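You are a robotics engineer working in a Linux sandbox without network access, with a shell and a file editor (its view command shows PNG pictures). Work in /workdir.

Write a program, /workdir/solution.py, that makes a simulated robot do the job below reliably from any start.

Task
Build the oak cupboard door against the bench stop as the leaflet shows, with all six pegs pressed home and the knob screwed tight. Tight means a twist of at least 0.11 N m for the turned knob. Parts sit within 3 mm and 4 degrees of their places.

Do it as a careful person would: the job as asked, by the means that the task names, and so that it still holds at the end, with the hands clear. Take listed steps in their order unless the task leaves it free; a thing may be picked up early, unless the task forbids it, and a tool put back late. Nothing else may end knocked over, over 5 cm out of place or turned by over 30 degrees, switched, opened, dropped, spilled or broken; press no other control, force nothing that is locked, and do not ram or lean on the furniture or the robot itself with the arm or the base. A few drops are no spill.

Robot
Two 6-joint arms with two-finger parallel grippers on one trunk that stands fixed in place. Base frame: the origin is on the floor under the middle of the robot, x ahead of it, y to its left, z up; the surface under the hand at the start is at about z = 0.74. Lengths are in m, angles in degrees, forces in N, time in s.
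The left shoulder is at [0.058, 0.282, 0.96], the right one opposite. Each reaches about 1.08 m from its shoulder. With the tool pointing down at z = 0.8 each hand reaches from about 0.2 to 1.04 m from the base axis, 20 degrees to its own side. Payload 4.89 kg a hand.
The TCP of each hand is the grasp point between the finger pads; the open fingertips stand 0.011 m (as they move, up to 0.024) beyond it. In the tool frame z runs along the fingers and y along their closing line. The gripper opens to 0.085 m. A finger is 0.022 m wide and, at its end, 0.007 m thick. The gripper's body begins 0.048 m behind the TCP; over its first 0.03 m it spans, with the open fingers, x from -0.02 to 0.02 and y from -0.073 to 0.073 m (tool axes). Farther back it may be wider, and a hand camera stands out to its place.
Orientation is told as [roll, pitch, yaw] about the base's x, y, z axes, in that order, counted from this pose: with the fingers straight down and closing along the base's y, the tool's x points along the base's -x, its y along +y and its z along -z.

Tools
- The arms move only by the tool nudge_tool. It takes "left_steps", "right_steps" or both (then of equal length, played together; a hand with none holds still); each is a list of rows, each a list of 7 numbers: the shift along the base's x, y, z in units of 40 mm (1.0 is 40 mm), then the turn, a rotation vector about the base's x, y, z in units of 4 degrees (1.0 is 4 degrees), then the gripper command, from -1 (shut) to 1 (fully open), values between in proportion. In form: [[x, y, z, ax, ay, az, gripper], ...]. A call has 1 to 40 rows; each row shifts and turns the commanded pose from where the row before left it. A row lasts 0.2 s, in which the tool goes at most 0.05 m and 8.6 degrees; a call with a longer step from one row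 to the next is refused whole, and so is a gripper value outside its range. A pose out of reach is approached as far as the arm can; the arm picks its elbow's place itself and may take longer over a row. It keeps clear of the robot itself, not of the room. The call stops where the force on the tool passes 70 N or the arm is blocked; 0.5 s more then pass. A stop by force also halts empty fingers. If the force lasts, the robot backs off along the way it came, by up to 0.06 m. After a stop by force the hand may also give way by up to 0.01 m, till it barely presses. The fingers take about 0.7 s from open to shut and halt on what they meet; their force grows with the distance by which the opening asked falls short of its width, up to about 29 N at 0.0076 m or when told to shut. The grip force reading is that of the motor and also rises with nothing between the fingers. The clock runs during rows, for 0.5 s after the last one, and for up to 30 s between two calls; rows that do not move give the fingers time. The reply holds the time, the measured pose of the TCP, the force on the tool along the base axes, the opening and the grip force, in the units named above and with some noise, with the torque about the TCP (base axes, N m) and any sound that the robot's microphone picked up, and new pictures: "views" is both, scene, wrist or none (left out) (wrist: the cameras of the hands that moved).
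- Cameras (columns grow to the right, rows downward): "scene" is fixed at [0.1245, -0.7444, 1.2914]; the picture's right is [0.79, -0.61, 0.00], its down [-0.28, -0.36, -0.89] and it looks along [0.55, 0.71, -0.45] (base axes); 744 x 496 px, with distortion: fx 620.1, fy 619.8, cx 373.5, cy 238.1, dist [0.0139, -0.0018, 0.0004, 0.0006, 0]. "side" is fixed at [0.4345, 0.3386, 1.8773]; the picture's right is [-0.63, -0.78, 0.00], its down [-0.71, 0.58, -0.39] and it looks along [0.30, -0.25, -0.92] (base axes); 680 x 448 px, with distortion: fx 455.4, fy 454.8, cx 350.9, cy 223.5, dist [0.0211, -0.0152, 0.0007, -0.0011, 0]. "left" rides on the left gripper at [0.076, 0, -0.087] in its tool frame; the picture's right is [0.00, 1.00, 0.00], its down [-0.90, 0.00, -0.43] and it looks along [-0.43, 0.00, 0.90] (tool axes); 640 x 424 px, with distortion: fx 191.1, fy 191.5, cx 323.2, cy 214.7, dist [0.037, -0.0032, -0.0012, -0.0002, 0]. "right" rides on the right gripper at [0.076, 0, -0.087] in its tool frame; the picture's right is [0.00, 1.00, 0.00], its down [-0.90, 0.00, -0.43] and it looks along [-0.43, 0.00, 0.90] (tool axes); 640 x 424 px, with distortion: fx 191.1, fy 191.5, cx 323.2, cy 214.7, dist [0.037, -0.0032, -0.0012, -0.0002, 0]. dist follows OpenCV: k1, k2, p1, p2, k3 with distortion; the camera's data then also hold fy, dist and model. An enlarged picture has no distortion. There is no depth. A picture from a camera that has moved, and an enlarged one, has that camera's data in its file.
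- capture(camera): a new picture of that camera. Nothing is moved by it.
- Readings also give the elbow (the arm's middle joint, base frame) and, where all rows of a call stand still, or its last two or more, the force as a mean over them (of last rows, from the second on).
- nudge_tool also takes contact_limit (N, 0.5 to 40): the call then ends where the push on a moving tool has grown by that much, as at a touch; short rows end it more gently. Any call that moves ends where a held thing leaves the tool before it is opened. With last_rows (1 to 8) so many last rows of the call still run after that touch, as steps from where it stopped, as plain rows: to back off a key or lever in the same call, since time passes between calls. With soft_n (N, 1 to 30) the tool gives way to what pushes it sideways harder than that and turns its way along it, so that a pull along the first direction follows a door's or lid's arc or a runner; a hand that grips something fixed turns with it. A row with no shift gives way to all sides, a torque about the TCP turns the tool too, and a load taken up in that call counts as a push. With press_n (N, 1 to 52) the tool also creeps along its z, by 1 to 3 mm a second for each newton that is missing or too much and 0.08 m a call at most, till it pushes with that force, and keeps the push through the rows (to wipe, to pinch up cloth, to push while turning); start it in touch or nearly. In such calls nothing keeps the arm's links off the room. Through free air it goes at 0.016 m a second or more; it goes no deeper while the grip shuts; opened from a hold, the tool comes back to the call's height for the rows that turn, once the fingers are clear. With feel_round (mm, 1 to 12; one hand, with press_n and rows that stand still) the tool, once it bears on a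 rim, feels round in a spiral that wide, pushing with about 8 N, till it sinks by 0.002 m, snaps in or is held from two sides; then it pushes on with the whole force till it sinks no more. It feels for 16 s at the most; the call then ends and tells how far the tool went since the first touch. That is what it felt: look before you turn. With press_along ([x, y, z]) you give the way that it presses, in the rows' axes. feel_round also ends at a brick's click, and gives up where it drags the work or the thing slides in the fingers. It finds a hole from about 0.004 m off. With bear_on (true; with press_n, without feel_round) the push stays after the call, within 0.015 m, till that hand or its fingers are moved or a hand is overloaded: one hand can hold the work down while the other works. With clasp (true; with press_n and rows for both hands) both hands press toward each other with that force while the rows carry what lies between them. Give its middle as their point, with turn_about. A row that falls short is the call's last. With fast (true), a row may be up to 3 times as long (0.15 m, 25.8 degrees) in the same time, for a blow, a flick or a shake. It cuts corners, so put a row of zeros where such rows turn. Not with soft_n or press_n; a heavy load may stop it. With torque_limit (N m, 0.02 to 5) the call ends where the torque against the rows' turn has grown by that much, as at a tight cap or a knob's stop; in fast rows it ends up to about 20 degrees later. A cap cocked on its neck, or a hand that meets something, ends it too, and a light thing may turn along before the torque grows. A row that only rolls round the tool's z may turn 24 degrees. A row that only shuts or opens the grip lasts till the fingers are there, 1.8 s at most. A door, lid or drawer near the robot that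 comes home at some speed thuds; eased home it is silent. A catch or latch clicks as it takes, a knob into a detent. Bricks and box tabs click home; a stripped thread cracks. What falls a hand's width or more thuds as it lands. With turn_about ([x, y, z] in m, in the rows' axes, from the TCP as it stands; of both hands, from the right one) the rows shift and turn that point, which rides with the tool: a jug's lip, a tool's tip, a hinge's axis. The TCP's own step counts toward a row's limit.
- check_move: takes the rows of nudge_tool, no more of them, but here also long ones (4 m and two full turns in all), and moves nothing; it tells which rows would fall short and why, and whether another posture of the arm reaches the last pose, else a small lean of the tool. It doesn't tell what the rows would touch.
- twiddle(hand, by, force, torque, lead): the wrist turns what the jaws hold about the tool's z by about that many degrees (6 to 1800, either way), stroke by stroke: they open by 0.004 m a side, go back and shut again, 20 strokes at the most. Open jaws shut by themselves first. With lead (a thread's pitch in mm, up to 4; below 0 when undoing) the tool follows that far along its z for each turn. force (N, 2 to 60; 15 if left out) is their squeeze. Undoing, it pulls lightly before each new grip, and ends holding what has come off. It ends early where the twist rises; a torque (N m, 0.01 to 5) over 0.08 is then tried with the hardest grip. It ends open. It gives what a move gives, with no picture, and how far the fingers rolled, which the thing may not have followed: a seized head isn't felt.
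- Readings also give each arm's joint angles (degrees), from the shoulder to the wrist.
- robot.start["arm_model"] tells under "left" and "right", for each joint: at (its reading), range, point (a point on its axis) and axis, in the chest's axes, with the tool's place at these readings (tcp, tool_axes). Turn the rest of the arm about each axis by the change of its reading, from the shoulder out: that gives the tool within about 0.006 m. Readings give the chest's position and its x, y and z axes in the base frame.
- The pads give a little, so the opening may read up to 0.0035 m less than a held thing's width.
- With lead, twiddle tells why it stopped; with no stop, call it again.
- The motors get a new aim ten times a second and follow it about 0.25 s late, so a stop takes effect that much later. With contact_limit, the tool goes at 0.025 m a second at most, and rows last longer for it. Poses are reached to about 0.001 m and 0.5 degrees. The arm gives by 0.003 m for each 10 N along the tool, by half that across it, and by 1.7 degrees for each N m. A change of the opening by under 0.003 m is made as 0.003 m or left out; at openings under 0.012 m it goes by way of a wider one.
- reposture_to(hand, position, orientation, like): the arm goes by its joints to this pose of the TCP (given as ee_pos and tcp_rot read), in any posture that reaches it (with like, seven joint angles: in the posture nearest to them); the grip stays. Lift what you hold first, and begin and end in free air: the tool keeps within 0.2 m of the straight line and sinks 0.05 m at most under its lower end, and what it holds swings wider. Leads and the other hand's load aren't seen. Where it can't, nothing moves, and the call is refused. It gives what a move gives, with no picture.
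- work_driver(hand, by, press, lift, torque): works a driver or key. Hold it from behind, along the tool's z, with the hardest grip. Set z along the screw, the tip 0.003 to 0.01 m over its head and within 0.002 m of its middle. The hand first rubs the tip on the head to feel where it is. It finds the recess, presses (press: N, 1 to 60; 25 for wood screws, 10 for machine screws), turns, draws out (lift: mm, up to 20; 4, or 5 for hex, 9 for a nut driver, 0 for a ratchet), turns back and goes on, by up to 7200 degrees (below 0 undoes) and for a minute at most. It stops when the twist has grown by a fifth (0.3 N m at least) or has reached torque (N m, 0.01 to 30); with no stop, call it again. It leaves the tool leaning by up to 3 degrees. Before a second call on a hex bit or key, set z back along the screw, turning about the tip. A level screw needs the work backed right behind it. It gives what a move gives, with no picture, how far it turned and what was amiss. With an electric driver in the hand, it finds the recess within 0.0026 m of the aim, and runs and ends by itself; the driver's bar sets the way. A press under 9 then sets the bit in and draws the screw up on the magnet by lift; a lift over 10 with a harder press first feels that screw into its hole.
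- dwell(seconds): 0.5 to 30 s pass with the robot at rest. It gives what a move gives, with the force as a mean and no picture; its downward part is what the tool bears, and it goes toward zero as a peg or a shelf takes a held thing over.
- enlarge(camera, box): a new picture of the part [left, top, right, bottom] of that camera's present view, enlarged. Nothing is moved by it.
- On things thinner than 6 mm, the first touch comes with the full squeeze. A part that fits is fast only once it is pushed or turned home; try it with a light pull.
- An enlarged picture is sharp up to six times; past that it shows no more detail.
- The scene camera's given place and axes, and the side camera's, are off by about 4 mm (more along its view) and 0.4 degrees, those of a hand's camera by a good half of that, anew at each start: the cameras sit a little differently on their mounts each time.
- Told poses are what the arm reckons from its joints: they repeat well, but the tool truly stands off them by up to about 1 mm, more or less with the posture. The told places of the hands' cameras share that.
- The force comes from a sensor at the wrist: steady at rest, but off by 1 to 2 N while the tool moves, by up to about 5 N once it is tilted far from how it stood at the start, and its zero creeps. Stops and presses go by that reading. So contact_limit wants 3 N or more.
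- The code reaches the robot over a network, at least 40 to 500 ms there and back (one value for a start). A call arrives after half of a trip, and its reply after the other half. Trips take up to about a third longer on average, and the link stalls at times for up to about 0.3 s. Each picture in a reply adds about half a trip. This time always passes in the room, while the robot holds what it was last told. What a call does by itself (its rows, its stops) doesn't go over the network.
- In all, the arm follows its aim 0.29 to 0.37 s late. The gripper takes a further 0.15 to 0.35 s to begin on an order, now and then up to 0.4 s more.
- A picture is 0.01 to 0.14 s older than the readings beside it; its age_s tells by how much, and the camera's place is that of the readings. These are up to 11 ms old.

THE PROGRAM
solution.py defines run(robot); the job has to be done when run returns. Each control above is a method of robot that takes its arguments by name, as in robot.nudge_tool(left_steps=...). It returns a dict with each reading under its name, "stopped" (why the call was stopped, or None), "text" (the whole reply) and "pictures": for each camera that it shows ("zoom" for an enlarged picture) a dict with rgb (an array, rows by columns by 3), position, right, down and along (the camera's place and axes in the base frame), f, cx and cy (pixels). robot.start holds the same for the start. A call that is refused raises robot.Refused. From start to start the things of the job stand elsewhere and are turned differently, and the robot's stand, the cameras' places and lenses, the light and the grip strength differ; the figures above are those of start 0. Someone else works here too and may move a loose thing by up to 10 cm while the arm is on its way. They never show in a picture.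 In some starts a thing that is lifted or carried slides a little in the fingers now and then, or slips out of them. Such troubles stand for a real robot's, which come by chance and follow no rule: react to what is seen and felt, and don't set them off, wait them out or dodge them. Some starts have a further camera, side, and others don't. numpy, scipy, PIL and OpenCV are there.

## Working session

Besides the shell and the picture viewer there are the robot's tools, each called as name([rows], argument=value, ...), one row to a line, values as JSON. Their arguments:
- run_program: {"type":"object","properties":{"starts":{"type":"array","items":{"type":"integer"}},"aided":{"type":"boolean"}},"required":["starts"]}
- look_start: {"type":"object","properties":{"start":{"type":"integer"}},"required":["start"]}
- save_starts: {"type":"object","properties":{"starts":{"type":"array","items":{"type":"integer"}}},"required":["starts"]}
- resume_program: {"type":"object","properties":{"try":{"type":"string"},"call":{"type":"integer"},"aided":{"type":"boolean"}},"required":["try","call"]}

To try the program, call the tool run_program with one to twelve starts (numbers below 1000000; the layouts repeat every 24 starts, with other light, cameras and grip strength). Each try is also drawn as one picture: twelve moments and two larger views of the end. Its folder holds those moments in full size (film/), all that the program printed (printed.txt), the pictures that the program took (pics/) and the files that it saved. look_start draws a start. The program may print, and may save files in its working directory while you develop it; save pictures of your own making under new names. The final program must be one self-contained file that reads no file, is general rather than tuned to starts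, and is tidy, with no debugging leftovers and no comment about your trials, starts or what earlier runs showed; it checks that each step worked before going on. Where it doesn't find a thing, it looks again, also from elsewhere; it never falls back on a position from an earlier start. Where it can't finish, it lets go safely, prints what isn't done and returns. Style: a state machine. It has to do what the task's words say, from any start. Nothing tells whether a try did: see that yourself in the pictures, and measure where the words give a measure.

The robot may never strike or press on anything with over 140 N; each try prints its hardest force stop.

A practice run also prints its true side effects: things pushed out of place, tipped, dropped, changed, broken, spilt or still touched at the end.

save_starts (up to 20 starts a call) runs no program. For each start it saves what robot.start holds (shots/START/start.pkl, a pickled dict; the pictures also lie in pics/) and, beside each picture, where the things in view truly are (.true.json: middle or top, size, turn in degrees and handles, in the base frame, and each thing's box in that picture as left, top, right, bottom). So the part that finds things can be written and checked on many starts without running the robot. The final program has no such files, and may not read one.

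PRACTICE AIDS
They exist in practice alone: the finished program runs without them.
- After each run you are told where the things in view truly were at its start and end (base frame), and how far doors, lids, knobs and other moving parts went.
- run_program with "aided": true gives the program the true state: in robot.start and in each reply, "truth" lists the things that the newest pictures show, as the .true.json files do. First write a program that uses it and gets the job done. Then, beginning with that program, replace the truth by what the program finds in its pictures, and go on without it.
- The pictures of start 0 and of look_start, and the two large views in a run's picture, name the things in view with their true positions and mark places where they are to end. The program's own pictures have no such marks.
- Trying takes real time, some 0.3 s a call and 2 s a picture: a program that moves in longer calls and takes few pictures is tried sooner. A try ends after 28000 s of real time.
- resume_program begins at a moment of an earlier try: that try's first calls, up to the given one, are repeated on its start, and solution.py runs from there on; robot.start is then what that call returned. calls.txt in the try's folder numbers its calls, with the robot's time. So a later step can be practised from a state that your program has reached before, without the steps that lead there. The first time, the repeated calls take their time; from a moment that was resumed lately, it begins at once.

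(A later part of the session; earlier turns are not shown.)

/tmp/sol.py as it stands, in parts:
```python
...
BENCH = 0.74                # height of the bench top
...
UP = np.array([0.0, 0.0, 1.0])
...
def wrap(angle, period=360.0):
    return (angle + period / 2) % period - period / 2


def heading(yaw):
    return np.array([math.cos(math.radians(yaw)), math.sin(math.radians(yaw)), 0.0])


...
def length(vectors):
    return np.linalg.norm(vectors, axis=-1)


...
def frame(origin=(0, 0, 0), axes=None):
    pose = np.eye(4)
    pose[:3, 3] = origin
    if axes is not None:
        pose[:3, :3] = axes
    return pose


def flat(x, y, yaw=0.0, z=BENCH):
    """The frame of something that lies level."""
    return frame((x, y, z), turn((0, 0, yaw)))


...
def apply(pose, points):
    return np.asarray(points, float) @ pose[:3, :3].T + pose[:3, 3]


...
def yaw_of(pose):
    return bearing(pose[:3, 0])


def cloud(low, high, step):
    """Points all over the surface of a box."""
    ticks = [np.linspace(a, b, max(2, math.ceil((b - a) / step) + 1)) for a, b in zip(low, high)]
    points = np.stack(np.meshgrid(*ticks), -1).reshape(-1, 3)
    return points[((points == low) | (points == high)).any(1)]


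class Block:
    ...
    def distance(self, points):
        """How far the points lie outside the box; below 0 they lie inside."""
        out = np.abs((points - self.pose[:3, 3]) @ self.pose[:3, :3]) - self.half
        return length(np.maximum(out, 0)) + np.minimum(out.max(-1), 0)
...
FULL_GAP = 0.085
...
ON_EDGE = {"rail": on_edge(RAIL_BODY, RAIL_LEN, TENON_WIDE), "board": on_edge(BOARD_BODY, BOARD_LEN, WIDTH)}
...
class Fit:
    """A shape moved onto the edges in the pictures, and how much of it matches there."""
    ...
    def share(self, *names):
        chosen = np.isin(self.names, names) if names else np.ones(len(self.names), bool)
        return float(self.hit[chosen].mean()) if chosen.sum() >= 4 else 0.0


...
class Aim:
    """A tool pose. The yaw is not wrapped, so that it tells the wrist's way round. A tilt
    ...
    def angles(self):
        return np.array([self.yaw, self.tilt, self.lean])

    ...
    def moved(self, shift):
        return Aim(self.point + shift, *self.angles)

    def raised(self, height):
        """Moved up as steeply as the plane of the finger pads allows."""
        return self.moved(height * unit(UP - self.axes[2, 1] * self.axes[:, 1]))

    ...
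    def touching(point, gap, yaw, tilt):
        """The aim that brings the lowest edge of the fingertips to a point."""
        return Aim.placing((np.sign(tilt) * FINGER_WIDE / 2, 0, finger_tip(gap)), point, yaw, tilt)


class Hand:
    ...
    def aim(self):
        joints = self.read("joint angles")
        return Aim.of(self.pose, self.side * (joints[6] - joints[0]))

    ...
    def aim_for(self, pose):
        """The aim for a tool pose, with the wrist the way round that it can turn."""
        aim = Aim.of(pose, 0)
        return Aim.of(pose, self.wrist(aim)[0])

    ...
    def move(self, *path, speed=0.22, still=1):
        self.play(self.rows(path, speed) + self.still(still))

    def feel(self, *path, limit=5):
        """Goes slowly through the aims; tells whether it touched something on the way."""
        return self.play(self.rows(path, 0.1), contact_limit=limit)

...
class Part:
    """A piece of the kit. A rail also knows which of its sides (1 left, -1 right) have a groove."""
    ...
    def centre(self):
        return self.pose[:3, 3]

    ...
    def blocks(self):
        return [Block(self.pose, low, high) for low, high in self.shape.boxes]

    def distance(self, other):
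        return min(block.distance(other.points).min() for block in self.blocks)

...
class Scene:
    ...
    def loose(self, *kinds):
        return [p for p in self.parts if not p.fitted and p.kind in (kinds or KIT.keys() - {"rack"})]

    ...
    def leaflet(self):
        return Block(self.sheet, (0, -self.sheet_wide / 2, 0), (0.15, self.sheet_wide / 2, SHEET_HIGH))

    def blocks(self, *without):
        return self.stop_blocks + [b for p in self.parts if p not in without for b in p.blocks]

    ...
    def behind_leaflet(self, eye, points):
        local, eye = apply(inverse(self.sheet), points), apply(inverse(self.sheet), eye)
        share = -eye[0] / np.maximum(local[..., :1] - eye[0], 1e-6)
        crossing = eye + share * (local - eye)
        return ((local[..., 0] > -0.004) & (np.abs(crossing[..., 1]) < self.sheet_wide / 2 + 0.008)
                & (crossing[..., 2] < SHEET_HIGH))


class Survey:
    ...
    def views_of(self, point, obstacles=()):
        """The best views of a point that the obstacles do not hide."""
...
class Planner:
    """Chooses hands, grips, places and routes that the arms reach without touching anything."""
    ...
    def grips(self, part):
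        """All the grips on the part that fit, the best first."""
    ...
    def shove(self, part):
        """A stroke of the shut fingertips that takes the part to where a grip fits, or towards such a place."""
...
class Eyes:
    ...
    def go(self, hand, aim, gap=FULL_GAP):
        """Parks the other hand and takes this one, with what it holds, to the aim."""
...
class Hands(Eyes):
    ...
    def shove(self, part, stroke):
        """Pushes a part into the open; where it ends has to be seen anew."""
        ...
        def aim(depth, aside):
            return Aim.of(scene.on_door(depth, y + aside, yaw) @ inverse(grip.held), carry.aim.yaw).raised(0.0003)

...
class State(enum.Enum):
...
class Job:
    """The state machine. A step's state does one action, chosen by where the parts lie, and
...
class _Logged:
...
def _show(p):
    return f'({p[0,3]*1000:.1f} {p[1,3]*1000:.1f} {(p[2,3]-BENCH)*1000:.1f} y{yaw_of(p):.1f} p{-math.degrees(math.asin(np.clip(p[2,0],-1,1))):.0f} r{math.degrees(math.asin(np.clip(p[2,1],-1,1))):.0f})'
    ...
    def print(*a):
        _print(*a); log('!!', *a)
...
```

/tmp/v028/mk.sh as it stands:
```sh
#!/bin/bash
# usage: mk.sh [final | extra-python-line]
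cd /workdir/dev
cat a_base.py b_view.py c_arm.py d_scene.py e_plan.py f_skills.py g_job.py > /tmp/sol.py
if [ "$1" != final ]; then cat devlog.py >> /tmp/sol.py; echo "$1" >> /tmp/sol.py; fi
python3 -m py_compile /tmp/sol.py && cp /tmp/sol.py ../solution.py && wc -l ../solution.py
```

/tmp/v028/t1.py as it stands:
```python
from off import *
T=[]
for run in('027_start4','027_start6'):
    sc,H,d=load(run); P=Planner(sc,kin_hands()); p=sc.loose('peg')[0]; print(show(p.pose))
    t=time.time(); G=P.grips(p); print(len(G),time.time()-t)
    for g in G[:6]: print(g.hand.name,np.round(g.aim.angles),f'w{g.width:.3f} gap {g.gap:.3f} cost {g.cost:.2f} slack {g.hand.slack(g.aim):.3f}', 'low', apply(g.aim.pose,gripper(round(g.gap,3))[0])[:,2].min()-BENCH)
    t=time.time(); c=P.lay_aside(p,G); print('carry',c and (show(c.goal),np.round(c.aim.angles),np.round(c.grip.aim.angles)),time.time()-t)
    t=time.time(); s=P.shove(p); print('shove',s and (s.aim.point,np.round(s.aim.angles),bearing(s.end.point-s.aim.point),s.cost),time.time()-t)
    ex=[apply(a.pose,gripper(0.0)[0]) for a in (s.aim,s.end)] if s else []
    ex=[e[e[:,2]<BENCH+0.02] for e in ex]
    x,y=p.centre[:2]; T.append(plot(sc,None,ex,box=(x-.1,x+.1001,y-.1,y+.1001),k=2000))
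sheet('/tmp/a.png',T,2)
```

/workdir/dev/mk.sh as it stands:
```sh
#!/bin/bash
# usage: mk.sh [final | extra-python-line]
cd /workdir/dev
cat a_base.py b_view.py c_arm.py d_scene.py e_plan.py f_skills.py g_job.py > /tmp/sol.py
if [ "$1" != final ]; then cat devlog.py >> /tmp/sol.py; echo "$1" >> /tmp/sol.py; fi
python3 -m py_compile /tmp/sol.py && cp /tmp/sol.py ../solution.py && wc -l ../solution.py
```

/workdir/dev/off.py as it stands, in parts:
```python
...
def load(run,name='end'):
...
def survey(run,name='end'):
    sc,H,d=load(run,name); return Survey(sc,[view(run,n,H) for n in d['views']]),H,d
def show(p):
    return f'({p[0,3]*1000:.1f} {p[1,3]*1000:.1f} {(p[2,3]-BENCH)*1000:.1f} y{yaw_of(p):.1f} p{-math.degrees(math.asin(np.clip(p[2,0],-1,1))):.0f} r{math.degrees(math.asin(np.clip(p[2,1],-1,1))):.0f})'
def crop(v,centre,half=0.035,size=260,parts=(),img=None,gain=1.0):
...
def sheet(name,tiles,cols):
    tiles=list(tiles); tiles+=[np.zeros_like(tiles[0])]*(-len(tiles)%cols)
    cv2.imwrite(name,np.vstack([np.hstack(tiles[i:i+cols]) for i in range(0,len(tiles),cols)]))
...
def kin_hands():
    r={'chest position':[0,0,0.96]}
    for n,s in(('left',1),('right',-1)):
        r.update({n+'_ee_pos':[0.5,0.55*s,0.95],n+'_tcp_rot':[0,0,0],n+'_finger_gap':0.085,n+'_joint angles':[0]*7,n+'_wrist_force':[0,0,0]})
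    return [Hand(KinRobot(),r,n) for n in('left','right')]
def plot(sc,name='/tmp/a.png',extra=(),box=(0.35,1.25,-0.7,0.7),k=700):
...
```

```bash
cd /workdir; cp -r dev/v029 /tmp/ 2>/dev/null; mkdir -p dev/v031; cp dev/[a-g]_*.py dev/v031/; ls runs/031_start37 | head; grep -n '>> \(!!\|found\|STATE\|reach\)' runs/031_start37/trace.txt | tail -50 | cut -c1-400
```

```text
calls.txt
end.pkl
film
film.png
j0055.pkl
j0057.pkl
j0060.pkl
j0062.pkl
j0064.pkl
j0066.pkl
600:>> STATE survey real 967
620:>> STATE map real 994
623:>> found 1.5s rack(810.5 250.9 0.0 y96.5 p-0 r0)1.00 knob(811.4 -359.7 20.0 y0.0 p90 r0)0.95 peg(848.9 184.0 6.6 y176.4 p-0 r0)0.90 missing {}
624:>> STATE closing_pegs real 996
625:>> !! the pegs in the closing stile: no hand gets at the peg
626:>> STATE recover real 1002
627:>> STATE survey real 1002
647:>> STATE map real 1034
650:>> found 1.5s rack(810.6 251.0 0.0 y96.4 p-0 r0)1.00 knob(811.3 -359.7 20.0 y0.0 p90 r0)0.99 peg(849.1 183.8 6.6 y176.8 p-0 r0)0.79 missing {}
651:>> STATE closing_pegs real 1036
652:>> !! the pegs in the closing stile: no hand gets at the peg
653:>> STATE recover real 1042
654:>> STATE survey real 1042
674:>> STATE map real 1073
677:>> found 1.5s rack(810.5 251.0 0.0 y96.5 p-0 r0)1.00 knob(811.2 -359.5 20.0 y0.0 p90 r0)0.98 peg(848.9 183.8 6.6 y177.3 p-0 r0)0.79 missing {}
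678:>> STATE closing_pegs real 1074
679:>> !! the pegs in the closing stile: no hand gets at the peg
680:>> STATE recover real 1081
681:>> STATE survey real 1081
701:>> STATE map real 1118
704:>> found 1.6s rack(810.5 250.5 0.0 y96.5 p-0 r0)0.93 knob(811.3 -359.5 20.0 y0.0 p90 r0)1.00 peg(848.5 183.1 6.6 y174.5 p-0 r0)0.89 missing {}
705:>> STATE closing_pegs real 1119
706:>> !! the pegs in the closing stile: no hand gets at the peg
707:>> STATE recover real 1126
708:>> STATE survey real 1126
728:>> STATE map real 1164
731:>> found 1.8s rack(810.5 251.0 0.0 y96.5 p-0 r0)1.00 knob(811.3 -359.4 20.0 y0.0 p90 r0)0.98 peg(848.8 183.7 6.6 y176.1 p-0 r0)0.95 missing {}
732:>> STATE closing_pegs real 1166
733:>> !! the pegs in the closing stile: no hand gets at the peg
734:>> STATE recover real 1173
735:>> STATE survey real 1173
755:>> STATE map real 1211
758:>> found 1.5s rack(810.7 250.7 0.0 y96.4 p-0 r0)1.00 knob(811.4 -359.6 20.0 y0.0 p90 r0)0.96 peg(848.7 183.3 6.6 y175.6 p-0 r0)0.92 missing {}
759:>> STATE closing_pegs real 1213
760:>> !! the pegs in the closing stile: no hand gets at the peg
761:>> STATE recover real 1220
762:>> STATE survey real 1220
782:>> STATE map real 1256
785:>> found 1.6s rack(810.7 250.8 0.0 y96.5 p-0 r0)0.94 knob(811.4 -359.5 20.0 y0.0 p90 r0)0.96 peg(848.7 183.4 6.6 y176.6 p-0 r0)0.86 missing {}
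786:>> STATE closing_pegs real 1257
787:>> !! the pegs in the closing stile: no hand gets at the peg
788:>> STATE recover real 1264
789:>> STATE survey real 1264
809:>> STATE map real 1296
812:>> found 1.6s rack(810.3 251.1 0.0 y96.4 p-0 r0)1.00 knob(811.3 -359.6 20.0 y0.0 p90 r0)0.99 peg(848.9 183.8 6.6 y176.2 p-0 r0)0.83 missing {}
813:>> STATE closing_pegs real 1298
814:>> !! the pegs in the closing stile: no hand gets at the peg
815:>> STATE give_up real 1305
816:>> STATE recover real 1305
817:>> !! Not done: the pegs in the closing stile; the knob screwed tight; the door against the stop
```

View /workdir/runs/031_start37/film.png

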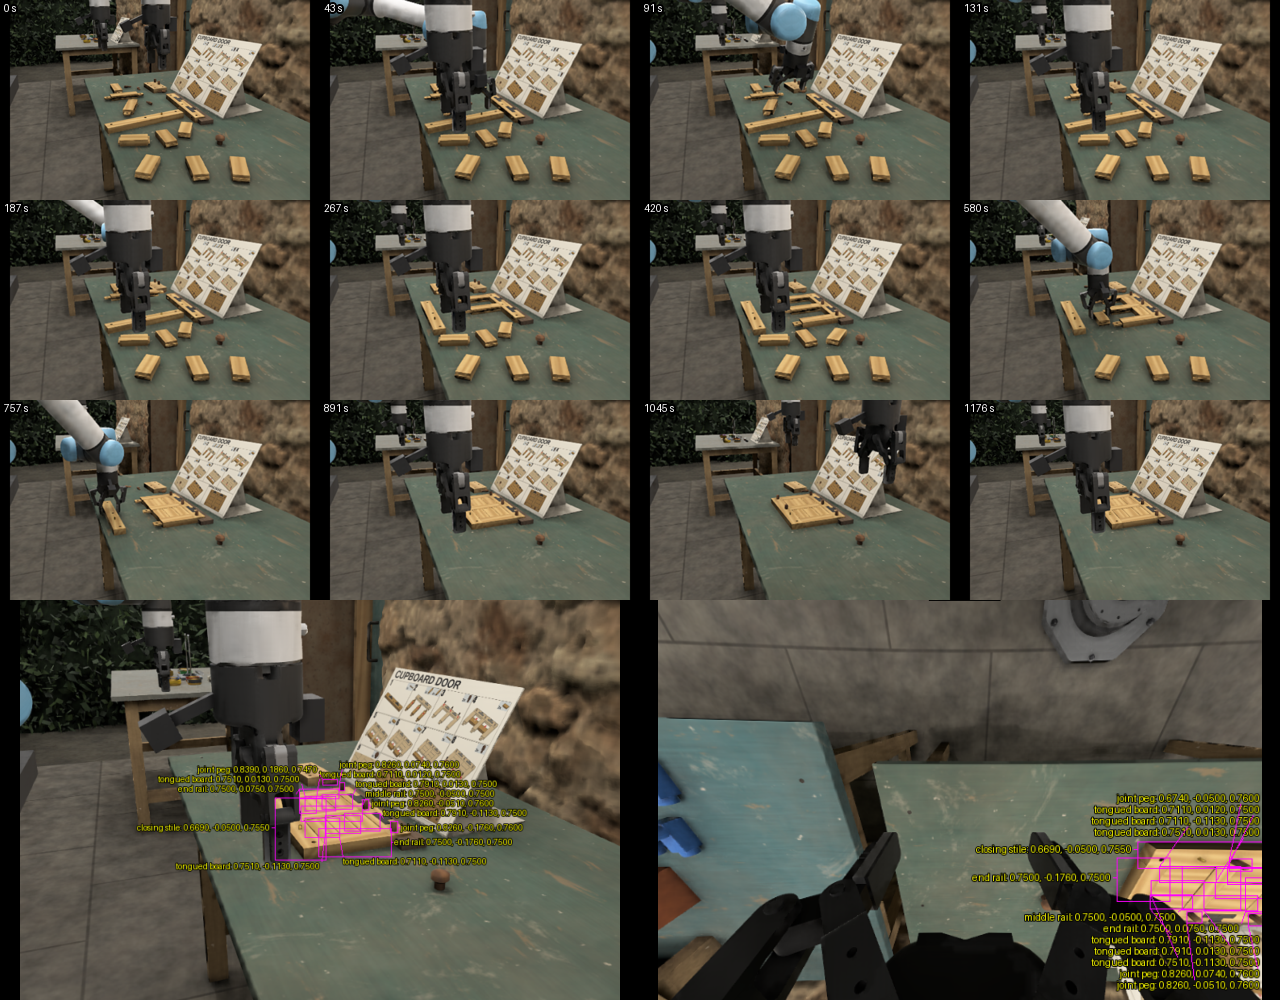

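```bash
cd /workdir; sed -n 575,625p runs/031_start37/trace.txt | cut -c1-330; cat dev/off.py; cat dev/t1.py; cat dev/vf.py
```

```text
#356 nudge_tool {} L n1 d[0.0, 0.0, 0.0] g-1.00 -> [0.7299, 0.287, 0.7656] [-0.2, 45.1, 90.2] F[0.4, 0.6, 2.2] T[0.14, 0.01, -0.02] gap 0.0132 t=846.2 (1.3s)
#357 nudge_tool {} L n19 d[-52.8, -231.9, 46.8] g-1.00 -> [0.6778, 0.056, 0.8122] [0.0, -45.0, 99.8] F[-0.8, -0.4, -0.3] T[0.07, -0.1, -0.12] gap 0.0132 t=851.2 (5.4s)
#358 enlarge {'camera': 'left', 'box': [251, 187, 400, 286]} (1.1s)
>> fit peg v 358 (674.8 75.3 59.2 y88.5 p83 r1) d [0.3, 0.4, -1.6] h0.92 s1.00
>> fit peg v 358 (674.8 75.5 59.3 y86.8 p84 r1) d [0.2, 0.5, -1.6] h0.92 s1.00
>> fit peg v 358 (674.8 75.2 59.1 y90.0 p82 r1) d [0.3, 0.3, -1.7] h0.92 s1.00
#359 enlarge {'camera': 'left', 'box': [220, 0, 640, 278]} (1.1s)
>> fit stile v 359 (668.9 -50.3 -0.0 y89.8 p-0 r0) d [-0.3, 0.5, -0.0] f1.00 h1.00 l1.00 r0.76
#360 nudge_tool {} L n3 d[-0.2, -1.1, -7.5] g-1.00 -> [0.6775, 0.0545, 0.8046] [0.0, -45.0, 99.8] F[-0.8, -0.2, 0.2] T[0.0, -0.1, -0.1] gap 0.0132 t=854.2 (4.7s)
#361 nudge_tool {'contact_limit': 4} L n1 d[-0.0, -0.0, -8.9] g-1.00 -> [0.6773, 0.0545, 0.7966] [0.0, -45.1, 99.8] F[-1.2, 0.2, 1.1] T[0.03, -0.08, -0.11] gap 0.0132 t=855.7 (5.8s)
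#362 nudge_tool {'contact_limit': 18} L n1 d[-0.1, 0.0, -7.3] g-1.00 -> [0.6773, 0.0545, 0.7896] [-0.1, -45.3, 100.3] F[-1.8, 0.8, 3.4] T[0.09, -0.14, -0.14] gap 0.0132 t=857.1 (2.3s)
#363 nudge_tool {} L n1 d[0.0, 0.0, 0.0] g-0.43 -> [0.6774, 0.0546, 0.7884] [-0.1, -45.2, 100.3] F[-0.8, -0.1, 0.1] T[0.0, -0.11, -0.11] gap 0.0249 t=858.8 (2.0s)
>> STATE closing_pegs real 931
#364 nudge_tool {} L n11 d[-3.2, 19.7, 39.9] g-1.00 -> [0.6744, 0.0739, 0.8289] [-0.1, 0.4, 100.1] F[0.2, -0.2, 0.2] T[0.03, 0.01, -0.02] gap 0.0 t=862.3 (2.3s)
#365 nudge_tool {'contact_limit': 4} L n2 d[-0.1, 0.1, -35.0] g-1.00 -> [0.6742, 0.0738, 0.8078] [-0.1, 0.4, 100.1] F[0.2, 0.2, 1.0] T[-0.02, 0.0, -0.02] gap 0.0 t=864.5 STOP stopped in row 2 (left hand): the force on the tool changed by as much as was asked; the commanded pose now lies on the row's line, as far along as the too
#366 nudge_tool {'contact_limit': 35} L n10 d[-0.1, 0.4, -16.0] g-1.00 -> [0.6747, 0.074, 0.8017] [0.0, -0.2, 100.0] F[-4.8, -0.6, 20.3] T[0.05, 0.22, 0.0] gap 0.0 t=867.6 || heard: snap (4.1s)
#367 nudge_tool {} L n5 d[0.0, 0.0, 44.0] g-1.00 -> [0.6744, 0.075, 0.8363] [0.1, -0.3, 100.1] F[0.2, 0.0, 0.1] T[0.0, 0.02, -0.03] gap 0.0 t=869.7 (4.1s)
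>> STATE closing_pegs real 943
#368 nudge_tool {} L n9 d[113.7, 95.7, -40.9] g-1.00 -> [0.7881, 0.1708, 0.7957] [-0.1, -0.1, 89.8] F[0.4, -0.3, 0.8] T[0.05, 0.03, -0.01] gap 0.0 t=880.3 (7.1s)
#369 nudge_tool {'contact_limit': 4} L n2 d[-0.1, -0.2, -30.2] g-1.00 -> [0.7882, 0.1706, 0.7659] [-0.1, -0.1, 89.8] F[0.7, 0.1, 0.9] T[-0.01, 0.07, -0.01] gap 0.0 t=882.6 (1.7s)
#370 nudge_tool {'contact_limit': 8} L n4 d[41.9, -0.1, -0.3] g-1.00 -> [0.83, 0.1705, 0.7651] [-0.1, -0.1, 89.8] F[0.2, -0.2, 0.2] T[0.02, 0.02, -0.02] gap 0.0 t=885.4 (2.8s)
#371 nudge_tool {} L n2 d[-5.9, 0.2, -0.0] g-1.00 -> [0.8244, 0.1704, 0.7648] [-0.2, -0.1, 89.8] F[0.7, 0.2, 0.3] T[-0.02, 0.06, -0.02] gap 0.0 t=886.9 (1.4s)
>> !! the pegs in the closing stile: the peg was pushed aside and has to be looked for
>> STATE recover real 964
#372 nudge_tool {} L n17 d[-324.1, 379.5, 184.2] g1.00 -> [0.5001, 0.55, 0.9483] [0.0, -0.2, 0.3] F[0.1, -0.3, 0.4] T[0.06, -0.02, -0.01] gap 0.0847 t=891.5 (3.3s)
>> STATE survey real 967
#373 nudge_tool {} L n13 d[100.0, -410.0, 50.3] g1.00 -> [0.5998, 0.1394, 0.9986] [0.3, -0.1, -0.2] F[0.9, 0.3, 0.8] T[-0.05, 0.11, -0.01] gap 0.0847 R n13 d[99.7, 100.0, 50.1] g1.00 -> [0.5994, -0.4491, 0.9989] [0.2, -0.1, 0.0] F[-0.6, -0.2, -0.4] T[0.04, -0.1, -0.01] gap 0.0851 t=895.2 (3.0s)
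#374 enlarge {'camera': 'left', 'box': [140, 0, 500, 238]} (0.8s)
#375 enlarge {'camera': 'right', 'box': [140, 0, 500, 238]} (0.9s)
#376 nudge_tool {} L n7 d[170.1, 0.2, 0.2] g1.00 -> [0.7702, 0.1403, 0.9987] [0.3, -0.1, -0.1] F[0.4, -0.2, 0.3] T[0.02, 0.02, -0.01] gap 0.0847 R n7 d[169.9, -0.1, 0.2] g1.00 -> [0.7695, -0.449, 0.9988] [0.2, -0.1, 0.0] F[-0.5, -0.3, -0.2] T[0.06, -0.03, 0.0] gap 0.0851 t=898.9 (1.8s)
#377 enlarge {'camera': 'left', 'box': [140, 0, 500, 238]} (0.8s)
#378 enlarge {'camera': 'right', 'box': [140, 0, 500, 238]} (0.9s)
#379 nudge_tool {} L n6 d[119.9, -0.1, 40.2] g1.00 -> [0.8905, 0.1405, 1.0393] [0.1, -12.1, 0.1] F[0.4, 0.7, 0.1] T[-0.12, 0.01, -0.04] gap 0.0847 R n6 d[119.9, -0.1, 40.2] g1.00 -> [0.8898, -0.4491, 1.0391] [0.0, -12.0, 0.0] F[-0.2, -0.6, -0.3] T[0.07, -0.03, 0.01] gap 0.0851 t=902.5 (1.7s)
#380 enlarge {'camera': 'left', 'box': [140, 0, 500, 238]} (0.8s)
#381 enlarge {'camera': 'right', 'box': [140, 0, 500, 238]} (0.9s)
#382 nudge_tool {} L n11 d[-0.2, 309.8, -0.0] g1.00 -> [0.8898, 0.4494, 1.0393] [0.1, -12.1, 0.1] F[1.1, -0.2, 0.4] T[0.01, 0.12, -0.01] gap 0.0847 R n11 d[-0.2, 309.9, 0.1] g1.00 -> [0.8897, -0.1395, 1.0392] [0.0, -12.0, 0.0] F[0.1, -0.8, -0.7] T[0.11, 0.0, 0.0] gap 0.0851 t=907.0 (2.8s)
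#383 enlarge {'camera': 'left', 'box': [140, 0, 500, 238]} (1.0s)
#384 enlarge {'camera': 'right', 'box': [140, 0, 500, 238]} (0.9s)
#385 nudge_tool {} L n6 d[-119.9, 0.2, -40.0] g1.00 -> [0.77, 0.45, 0.9994] [-0.1, -0.1, 0.1] F[0.3, -0.2, 0.0] T[0.03, 0.01, 0.0] gap 0.0847 R n6 d[-120.2, 0.0, -39.9] g1.00 -> [0.7694, -0.14, 0.9997] [0.0, 0.0, -0.1] F[-0.2, -0.4, -0.3] T[0.08, -0.04, 0.0] gap 0.0851 t=910.6 (1.9s)
#386 enlarge {'camera': 'left', 'box': [140, 0, 500, 238]} (0.9s)
#387 enlarge {'camera': 'right', 'box': [140, 0, 500, 238]} (1.0s)
#388 nudge_tool {} L n7 d[-170.0, 0.0, -0.1] g1.00 -> [0.6001, 0.4497, 0.9989] [0.0, 0.1, 0.1] F[0.6, 0.1, 0.7] T[0.0, 0.04, -0.02] gap 0.0847 R n7 d[-170.1, 0.2, -0.1] g1.00 -> [0.5994, -0.1393, 0.9994] [0.0, 0.0, 0.0] F[0.0, -0.3, -0.3] T[0.04, 0.01, -0.01] gap 0.0851 t=914.5 (2.0s)
#389 enlarge {'camera': 'left', 'box': [140, 0, 500, 238]} (0.9s)
#390 enlarge {'camera': 'right', 'box': [140, 0, 500, 238]} (0.9s)
#391 nudge_tool {} L n13 d[-100.0, 100.1, -49.9] g1.00 -> [0.5007, 0.5496, 0.9496] [0.0, 0.1, 0.1] F[0.4, -0.3, 0.8] T[0.06, 0.01, -0.02] gap 0.0847 R n13 d[-100.1, -410.0, -50.0] g1.00 -> [0.4987, -0.5493, 0.9492] [0.0, 0.0, 0.0] F[-0.3, 0.0, -0.3] T[-0.01, -0.02, 0.0] gap 0.0851 t=919.5 (2.6s)
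>> STATE map real 994
>> fit stile v 384 (830.9 -51.2 0.0 y-90.0 p-0 r0) d [-0.1, -0.2, 0.0] b1.00 f1.00 h0.08 l0.84 r0.69
>> fit stile v 384 (669.0 -51.1 0.0 y90.0 p-0 r0) d [-0.1, 0.0, 0.0] b1.00 f1.00 h0.25 l1.00 r0.78
>> found 1.5s rack(810.5 250.9 0.0 y96.5 p-0 r0)1.00 knob(811.4 -359.7 20.0 y0.0 p90 r0)0.95 peg(848.9 184.0 6.6 y176.4 p-0 r0)0.90 missing {}
>> STATE closing_pegs real 996
>> !! the pegs in the closing stile: no hand gets at the peg
# offline helpers: from off import * gives the solution's names, load(run, dump), view(run, n, hands)
import pickle,glob,sys,time,os
_src=''.join(open(f'/workdir/dev/{n}.py').read() for n in 'a_base b_view c_arm d_scene e_plan f_skills g_job'.split())
open('/tmp/offsol.py','w').write(_src)
exec(compile(_src,'/tmp/offsol.py','exec'))
class FH:
    def __init__(s,name,d=None):
        s.name=name; s.offset=np.zeros(3); s.mount=np.zeros(6); s.gap=0.085
        if d is not None: s.mount,s.offset,s.bench_tint,s.bench_light=d[:4]
def rundir(run):
    return sorted(glob.glob(f'/workdir/runs/{run}*'))[-1] if not os.path.isdir(f'/workdir/runs/{run}') else f'/workdir/runs/{run}'
def view(run,n,H):
    p=pickle.load(open(f'{rundir(run)}/v{n:04d}.pkl','rb')); v=View.__new__(View)
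    v.rgb=cv2.imdecode(p['png'],1); v.f,v.centre,v.told,v.told_tool,v.gap,v.hand=p['f'],p['centre'],p['told'],p['told_tool'],p['gap'],H[p['hand']]; v.n=n
    return v
def load(run,name='end'):
    d=pickle.load(open(f'{rundir(run)}/{name}.pkl','rb')); sc=Scene()
    H={n:FH(n,x) for n,x in d['hands'].items()}
    for kind,pose,fitted,grooves,shp in d['parts']:
        p=Part(kind,pose,ON_EDGE[kind] if shp else None); p.fitted,p.grooves=fitted,grooves; sc.parts.append(p)
    st=[p for p in sc.parts if p.kind=='stile' and p.fitted]
    sc.hinge=max(st,key=lambda p:p.centre[0]) if st else None
    sc.stop,sc.bench,sc.sheet,sc.sheet_wide=d['stop'],d['bench'],d['sheet'],d['sheet_wide']
    if sc.bench is not None and sc.bench.shape!=(2,2):
        b=GRID[(GRID@sc.bench[:,:2].T+sc.bench[:,2]).max(-1)<0]
        sc.bench=np.transpose([at[c>0.4*c.max()][[0,-1]] for at,c in [np.unique(x,return_counts=True) for x in b.T]])
    return sc,H,d
def survey(run,name='end'):
    sc,H,d=load(run,name); return Survey(sc,[view(run,n,H) for n in d['views']]),H,d
def show(p):
    return f'({p[0,3]*1000:.1f} {p[1,3]*1000:.1f} {(p[2,3]-BENCH)*1000:.1f} y{yaw_of(p):.1f} p{-math.degrees(math.asin(np.clip(p[2,0],-1,1))):.0f} r{math.degrees(math.asin(np.clip(p[2,1],-1,1))):.0f})'
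def crop(v,centre,half=0.035,size=260,parts=(),img=None,gain=1.0):
    c=v.project(np.array(centre)); r=v.f*half/length(v.eye-centre); k=size/(2*r)
    M=np.array([[k,0,size/2-k*c[0]],[0,k,size/2-k*c[1]]])
    src=v.rgb[...,::-1] if img is None else cv2.cvtColor(np.clip(img,0,255).astype(np.uint8),cv2.COLOR_GRAY2BGR)
    out=cv2.warpAffine(np.clip(src*gain,0,255).astype(np.uint8),M,(size,size),flags=cv2.INTER_CUBIC)
    for p in parts:
        o=p.shape.outline(apply(inverse(p.pose),v.eye))
        for q in v.project(apply(p.pose,o.points))@M[:,:2].T+M[:,2]:
            cv2.circle(out,tuple(np.round(q).astype(int)),0,(0,255,0),1)
    cv2.putText(out,str(v.n),(3,12),0,0.4,(255,255,0)); return out
def sheet(name,tiles,cols):
    tiles=list(tiles); tiles+=[np.zeros_like(tiles[0])]*(-len(tiles)%cols)
    cv2.imwrite(name,np.vstack([np.hstack(tiles[i:i+cols]) for i in range(0,len(tiles),cols)]))
class KinRobot:
    class Refused(Exception): pass
def kin_hands():
    r={'chest position':[0,0,0.96]}
    for n,s in(('left',1),('right',-1)):
        r.update({n+'_ee_pos':[0.5,0.55*s,0.95],n+'_tcp_rot':[0,0,0],n+'_finger_gap':0.085,n+'_joint angles':[0]*7,n+'_wrist_force':[0,0,0]})
    return [Hand(KinRobot(),r,n) for n in('left','right')]
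def plot(sc,name='/tmp/a.png',extra=(),box=(0.35,1.25,-0.7,0.7),k=700):
    im=np.full((int((box[1]-box[0])*k),int((box[3]-box[2])*k),3),60,np.uint8)
    px=lambda p:np.stack([(box[3]-p[...,1])*k,(box[1]-p[...,0])*k],-1)
    g=GRID[::2,::2]; 
    for q in px(g[np.abs(sc.from_edge(g))<0.002]): cv2.circle(im,tuple(q.astype(int)),0,(200,200,200))
    paint(im,px(sc.leaflet.corners),(90,90,110)); paint(im,px(apply(sc.sheet,cloud((0,-sc.sheet_wide/2,0),(0.002,sc.sheet_wide/2,SHEET_HIGH),9))),(230,230,230))
    for b in sc.stop_blocks: paint(im,px(b.corners),(80,90,130))
    for p in sorted(sc.parts,key=lambda p:p.points[:,2].max()):
        for b in p.blocks: paint(im,px(b.corners),(40,60,200) if p.shape.material=='walnut' else (90,190,230) if not p.fitted else (60,140,170))
    for pts in extra:
        for q in px(pts): cv2.circle(im,tuple(q.astype(int)),0,(0,255,0))
    if name: cv2.imwrite(name,im)
    return im
from off import *
ims=[]
for run,d,kind in (('028_start13','j0390','peg'),('028_start13','j0413','peg'),('028_start9','j0459','peg')):
    fs=sorted(glob.glob(rundir(run)+'/j0*.pkl')); 
    if d!='end': d=[os.path.basename(f)[:-4] for f in fs if os.path.basename(f)<=d+'.pkl'][-1]
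    sc,H,_=load(run,d); P=Planner(sc,kin_hands())
    part=min(sc.loose(kind),key=lambda p:p.centre[0]); t=time.time(); s=P.shove(part)
    print(run,d,show(part.pose),len(P.grips(part)),f'{time.time()-t:.1f}s',s and (s.hand.name,s.aim.point.round(3),s.aim.angles.round(),s.shift.round(3),s.cost))
    c=part.centre; ims.append(plot(sc,None,box=(c[0]-0.1,c[0]+0.1,c[1]-0.1,c[1]+0.1),k=1500)[:298,:298])
sheet('/tmp/a.png',ims,3)
# vf.py run n1 n2 ... : shows views with the fits made on them (green: result, red: start)
from off import *
os.system("rm -f /tmp/a.png"); run=sys.argv[1]; sc,H,d=load(run); T=[]
for n in map(int,sys.argv[2:]):
    v=view(run,n,H); im=np.clip(v.rgb[...,::-1]*float(os.environ.get('G',1.0)),0,255).astype(np.uint8).copy()
    for vs,kind,p0,p1 in d['fits']:
        if n in vs:
            shp=SHAPES.get(kind) or SHAPES[os.environ.get('K','peg')]
            for p,c in((p0,(0,0,255)),(p1,(0,255,0))):
                for q in v.project(apply(p,shp.outline(apply(inverse(p),v.eye)).points)): cv2.circle(im,tuple(np.round(q).astype(int)),0,c,1)
    im=cv2.resize(im,(640,424)); cv2.putText(im,str(n),(3,14),0,0.5,(255,255,0)); T.append(im)
sheet('/tmp/a.png',T,2)
```

```bash
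cd /workdir/dev; cat > t1.py <<'E'
from off import *
ims=[]
for run,d,kind in (('031_start37','j0367','peg'),('031_start37','end','peg')):
    sc,H,_=load(run,d); P=Planner(sc,kin_hands())
    part=min(sc.loose(kind),key=lambda p:p.centre[0]); t=time.time(); s=P.shove(part)
    print(run,d,show(part.pose),len(P.grips(part)),f'{time.time()-t:.1f}s',s and (s.hand.name,s.aim.point.round(3),s.aim.angles.round(),s.shift.round(3),s.cost))
    c=part.centre; ims.append(plot(sc,None,box=(c[0]-0.15,c[0]+0.15,c[1]-0.15,c[1]+0.15),k=1500)[:448,:448])
    print(show(sc.sheet),sc.sheet_wide, show(sc.stop))
sv,H,d=survey('031_start37')
ims+= [crop(v,part.centre,0.15,448,[part]) for v in sv.views_of(part.centre)[:2]]
sheet('/tmp/a.png',ims,2)
E
python3 t1.py; grep -n 'found\|reach peg' ../runs/031_start37/trace.txt | head -8 | cut -c1-900
```

```text
031_start37 j0367 (830.7 175.1 6.6 y166.1 p-0 r0) 0 6.5s ('left', array([0.788, 0.17 , 0.766]), array([90.,  0.,  0.]), array([0.03, 0.  , 0.  ]), np.float64(1.0467128914291954))
(906.0 9.0 0.0 y6.0 p30 r0) 0.4203093945980072 (809.7 -50.4 0.0 y-0.1 p-0 r0)
031_start37 end (848.9 183.8 6.6 y176.2 p-0 r0) 0 5.5s None
(906.0 9.0 0.0 y6.0 p30 r0) 0.4203093945980072 (809.7 -50.4 0.0 y-0.1 p-0 r0)
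66:>> found 2.2s rail(634.6 163.9 0.0 y179.9 p-0 r0)1.00 rail(629.3 18.8 0.0 y66.0 p-0 r0)1.00 board(777.1 -504.4 0.0 y61.9 p-0 r0)1.00 stile(646.3 -137.2 0.0 y-172.0 p-0 r0)1.00 board(679.3 -465.3 0.0 y77.7 p-0 r0)0.97 rail(623.1 289.3 0.0 y89.2 p-0 r0)0.95 rack(810.1 248.9 0.0 y95.7 p-0 r0)0.94 board(569.5 -266.3 0.0 y164.0 p-0 r0)0.82 board(746.5 -253.7 0.0 y59.2 p-0 r0)0.76 board(566.7 -419.9 0.0 y54.2 p-0 r0)0.74 board(664.3 -289.6 0.0 y91.1 p-0 r0)0.65 peg(827.4 296.3 32.0 y0.0 p90 r0)0.65 peg(832.0 251.9 32.0 y0.0 p90 r0)0.63 peg(718.9 39.8 6.6 y109.0 p-0 r0)0.99 knob(811.3 -359.8 20.0 y0.0 p90 r0)0.94 peg(677.9 319.9 6.6 y-14.1 p-0 r0)0.91 peg(730.5 274.4 6.6 y-89.0 p-0 r0)0.91 peg(830.7 175.1 6.6 y166.1 p-0 r0)0.68 missing {}
100:>> reach peg left (718.9 39.8 6.6 y109.0 p-0 r0) aim [109.0, 0.0, 0.0] gap 0.024 cost 0.07 
225:>> reach peg left (832.0 251.9 32.0 y0.0 p90 r0) aim [-0.0, 0.0, 0.0] gap 0.024 cost 0.16 
250:>> reach peg left (682.6 230.2 6.3 y90.1 p-0 r0) aim [-90.0, -45.0, 0.0] gap 0.024 cost 0.13 
276:>> reach peg left (827.4 296.3 32.0 y0.0 p90 r0) aim [-0.0, 0.0, 0.0] gap 0.024 cost 0.16 
543:>> reach peg left (677.9 319.9 6.6 y-14.1 p-0 r0) aim [-14.0, 45.0, 0.0] gap 0.024 cost 0.14 
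569:>> reach peg left (730.5 274.4 6.6 y-89.0 p-0 r0) aim [91.0, -45.0, 0.0] gap 0.024 cost 0.13 
623:>> found 1.5s rack(810.5 250.9 0.0 y96.5 p-0 r0)1.00 knob(811.4 -359.7 20.0 y0.0 p90 r0)0.95 peg(848.9 184.0 6.6 y176.4 p-0 r0)0.90 missing {}
```

View /tmp/a.png

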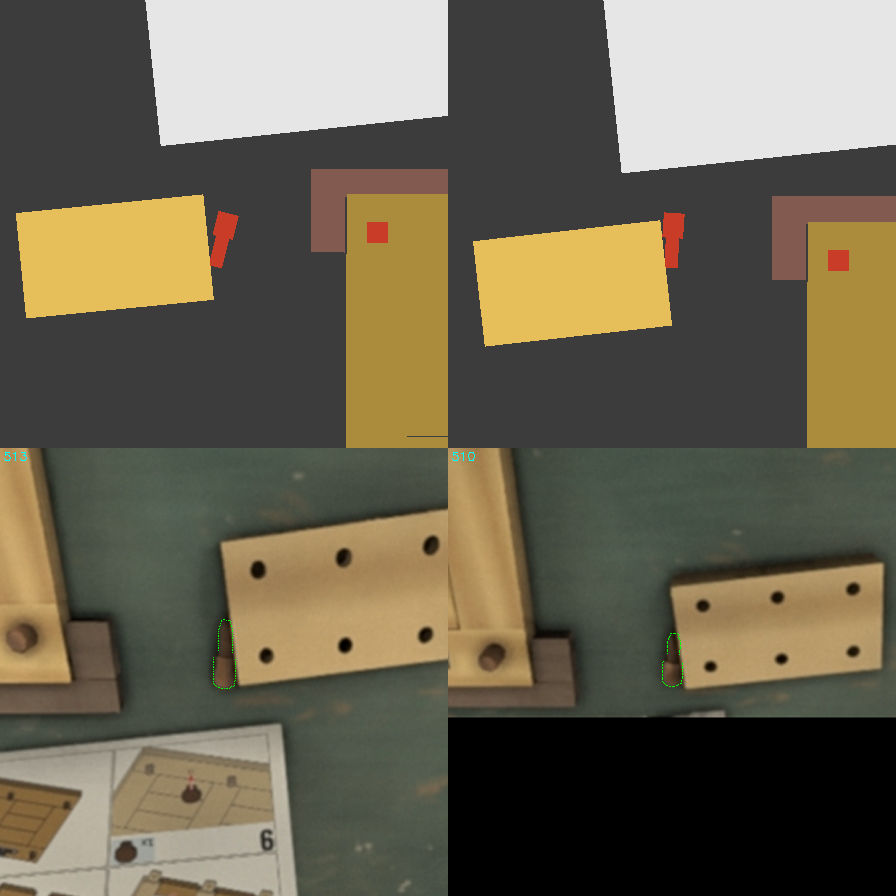

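```bash
cd /workdir/dev; cat > t8.py <<'E'
# t8.py SEED N : random pegs touching the rack / stop / door; counts dead ends
from off import *
rng=np.random.default_rng(int(sys.argv[1])); runs=[r for r in sorted(glob.glob('/workdir/runs/029_*')+glob.glob('/workdir/runs/031_*')) if not r.endswith('029_start18')]
res=collections.Counter(); ims=[]
while sum(res.values())<int(sys.argv[2]):
    run=os.path.basename(rng.choice(runs)); sc,H,_=load(run)
    rack=sc.loose('rack')[0]; sc.parts=[p for p in sc.parts if p.fitted or p is rack]
    ref=rack.centre if rng.random()<0.7 else apply(sc.door,(0,0.17*rng.choice([-1,1]),0))
    for _ in range(3000):
        peg=Part('peg',flat(*(ref[:2]+rng.uniform(-0.09,0.09,2)),rng.uniform(0,360),BENCH+0.0066))
        d=min(b.distance(peg.points).min() for b in sc.blocks())
        if 0<d<0.003 and sc.leaflet.distance(peg.points).min()>0.005 and sc.behind_leaflet(np.array([0.5,peg.centre[1],1.1]),peg.points).sum()==0 and peg.centre[0]<1.07: break
    else: continue
    sc.parts.append(peg); P=Planner(sc,kin_hands()); t=time.time()
    if P.grips(peg): res['grip']+=1; continue
    s=P.shove(peg)
    if s: res['shove' if s.cost<2 else 'shove2']+=1
    else:
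        res['none']+=1; c=peg.centre; ims.append(plot(sc,None,box=(c[0]-0.1,c[0]+0.1,c[1]-0.1,c[1]+0.1),k=1000)[:198,:198]); print(run,show(peg.pose),f'{time.time()-t:.0f}s')
print(dict(res))
if ims: sheet(f'/tmp/dead{sys.argv[1]}.png',ims,6)
E
(OMP_NUM_THREADS=1 timeout 560 python3 t8.py 1 100 > /tmp/o1 2>&1 &  sleep 1; OMP_NUM_THREADS=1 timeout 560 python3 t8.py 2 100 > /tmp/o2 2>&1; wait); cat /tmp/o1 /tmp/o2
```

```text
031_start37 (854.6 183.9 6.6 y-69.7 p-0 r0) 5s
031_start36 (922.5 -169.8 6.6 y-127.0 p-0 r0) 2s
031_start32 (779.8 -102.9 6.6 y174.9 p-0 r0) 17s
031_start34 (683.3 -106.0 6.6 y-89.6 p-0 r0) 21s
029_start20 (780.4 -207.8 6.6 y-29.9 p-0 r0) 13s
{'grip': 50, 'shove': 44, 'none': 5, 'shove2': 1}
029_start20 (802.5 116.4 6.6 y-136.7 p-0 r0) 11s
031_start36 (841.6 153.3 6.6 y97.1 p-0 r0) 9s
031_start30 (709.8 -60.3 6.6 y23.9 p-0 r0) 20s
031_start37 (860.5 192.4 6.6 y57.3 p-0 r0) 3s
031_start36 (852.9 -156.6 6.6 y-74.3 p-0 r0) 10s
029_start22 (701.6 56.7 6.6 y104.5 p-0 r0) 12s
029_start3 (835.2 -205.3 6.6 y-73.3 p-0 r0) 13s
031_start31 (747.3 -112.3 6.6 y-28.0 p-0 r0) 18s
{'grip': 55, 'none': 8, 'shove': 36, 'shove2': 1}
```

```bash
cd /workdir/dev; python3 -c "
import cv2,numpy as np
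cv2.imwrite('/tmp/a.png',np.vstack([cv2.imread('/tmp/dead1.png'),cv2.imread('/tmp/dead2.png')]))"
```

```text
(no output)
```

View /tmp/a.png

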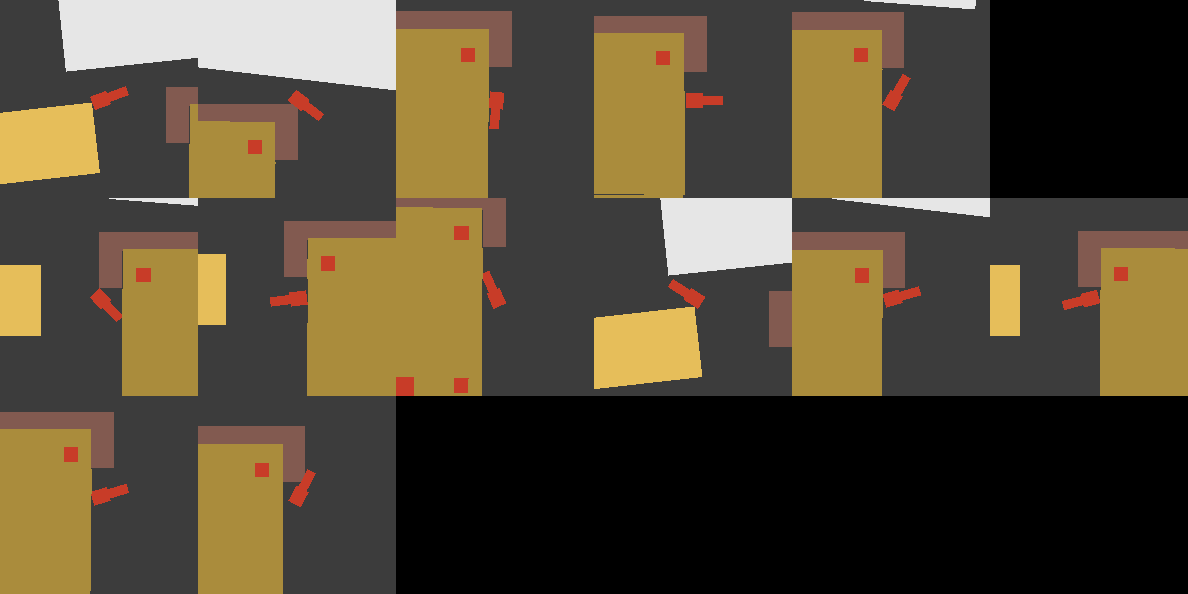

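```bash
cd /workdir/dev; sed -n 58,72p ../runs/031_start37/trace.txt | cut -c1-120; sed -n 50,58p ../runs/031_start37/calls.txt | cut -c1-150
cat > restore.py <<'E'

def restore(job, run, name):
    d = _pk.load(open(f'/workdir/runs/{run}/{name}.pkl', 'rb')); sc = job.scene
    for kind, pose, fitted, grooves, shp in d['parts']:
        p = Part(kind, pose, ON_EDGE[kind] if shp else None); p.fitted, p.grooves = fitted, grooves; sc.parts.append(p)
    sc.hinge = max([p for p in sc.parts if p.kind == 'stile' and p.fitted], key=lambda p: p.centre[0])
    sc.stop, sc.bench, sc.sheet, sc.sheet_wide = d['stop'], d['bench'], d['sheet'], d['sheet_wide']
    for h in job.planner.hands:
        h.mount, h.offset, h.bench_tint, h.bench_light, h.opening = d['hands'][h.name]
    job.step = State[d['step']]
E
cat > /tmp/hook.py <<'E'

def _test(robot):
    job = Job(robot); restore(job, '031_start37', 'j0057'); sc, H, P = job.scene, job.hands, job.planner
    hand = P.hands[0]
    peg = min(sc.loose('peg'), key=lambda p: length(p.centre[:2] - (0.719, 0.04)))
    def look():
        hand.move(Aim(np.r_[peg.centre[:2] - (0.03, 0), 0.85], 0)); v = hand.look(peg.centre + cloud((-.05,-.05,0),(.05,.05,.01),9))
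        best = max((Fit([v], peg.shape, flat(*(peg.centre[:2] + d), yaw_of(peg.pose) + a, peg.centre[2]), 0.008) for d in [np.array([i, j]) * 0.01 for i in range(-2, 3) for j in range(-2, 3)] for a in (0,)), key=lambda f: f.share())
        peg.pose = best.pose; print('peg', _show(peg.pose), round(best.share(), 2))
    H.go(hand, Aim(np.r_[peg.centre[:2], 0.85], 0)); look()
    for rel, far, over, fy in ((180, 0.03, 0.002, 0), (0, 0.03, 0.001, 90), (90, 0.02, 0.002, 0), (-90, 0.03, 0.002, 0), (135, 0.03, 0.002, 0), (-30, 0.03, 0.002, 0), (90, 0.03, 0.0, 0)):
        way = yaw_of(peg.pose) + rel
        aim = hand.aim_for(Aim.touching(peg.centre + 0.0066 * UP, 0.0, wrap(way + fy, 180), 0).pose)
        hand.opening = 0.0; hand.move(aim.raised(0.03), still=3)
        t = hand.feel(aim.raised(-0.004), limit=3); a = hand.aim
        print('rel', rel, 'far', far, 'touch', t, round((a.point[2] - aim.point[2]) * 1000, 1), 'from', _show(peg.pose), 'shift', (far * heading(way) * 1000).round())
        a = a.raised(-over); hand.move(a, a.moved(far * heading(way)), speed=0.03); print(' F', hand.force)
        hand.move(a.moved(far * heading(way)).raised(0.03), speed=0.1); hand.opening = FULL_GAP
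        peg.pose = frame(0.7 * far * heading(way)) @ peg.pose; look()
_run = _test
E
./mk.sh "$(cat restore.py /tmp/hook.py)"
```

```text
#53 enlarge {'camera': 'right', 'box': [181, 118, 467, 308]} (1.1s)
>> fit stile v 41 (645.6 -136.1 -0.6 y-172.0 p-0 r0) d [0.0, -0.0, 0.0] b1.00 f1.00 h1.00 l1.00 r1.00
>> fit stile v 41 (645.6 -136.1 -0.5 y8.0 p-0 r0) d [0.0, -0.0, 0.0] b1.00 f1.00 h0.00 l1.00 r1.00
#54 nudge_tool {} R n16 d[112.0, 14.7, -5.5] g1.00 -> [0.7531, -0.0911, 0.8738] [0.3, 0.2, 179.9] F[-0.4, -0.1, -0.3] T[
#55 enlarge {'camera': 'right', 'box': [90, 35, 461, 281]} (1.3s)
>> fit stile v 55 (829.0 -49.8 0.0 y-90.0 p-0 r0) d [-0.8, 0.6, 0.0] b1.00 f1.00 h1.00 l1.00 r1.00
>> STATE map real 114
>> fit stile v 12 (829.6 -51.0 0.0 y-90.0 p-0 r0) d [-0.1, -0.5, 0.0] b0.99 f1.00 h0.98 l0.85 r1.00
>> found 2.2s rail(634.6 163.9 0.0 y179.9 p-0 r0)1.00 rail(629.3 18.8 0.0 y66.0 p-0 r0)1.00 board(777.1 -504.4 0.0 y61.9
>> STATE rails real 116
#56 nudge_tool {} R n10 d[-196.0, 125.1, -46.1] g1.00 -> [0.5572, 0.0349, 0.8277] [-0.3, 0.1, 179.8] F[-0.1, 0.1, 0.1] T
#57 enlarge {'camera': 'right', 'box': [0, 0, 372, 247]} (1.8s)
>> fit rail v 57 (635.7 164.3 0.0 y179.9 p-0 r0) d [1.2, 0.4, 0.0] f1.00 h0.62 l1.00 r1.00
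>> groove (634.6 163.9 0.0 y179.9 p-0 r0) 1 True
>> STATE rails real 122
50 108.8 s nudge_tool
51 109.2 s enlarge
52 112.2 s nudge_tool
53 112.6 s enlarge
54 117.6 s nudge_tool
55 118.0 s enlarge
56 123.8 s nudge_tool
57 124.2 s enlarge
58 131.2 s nudge_tool
2251 ../solution.py
```

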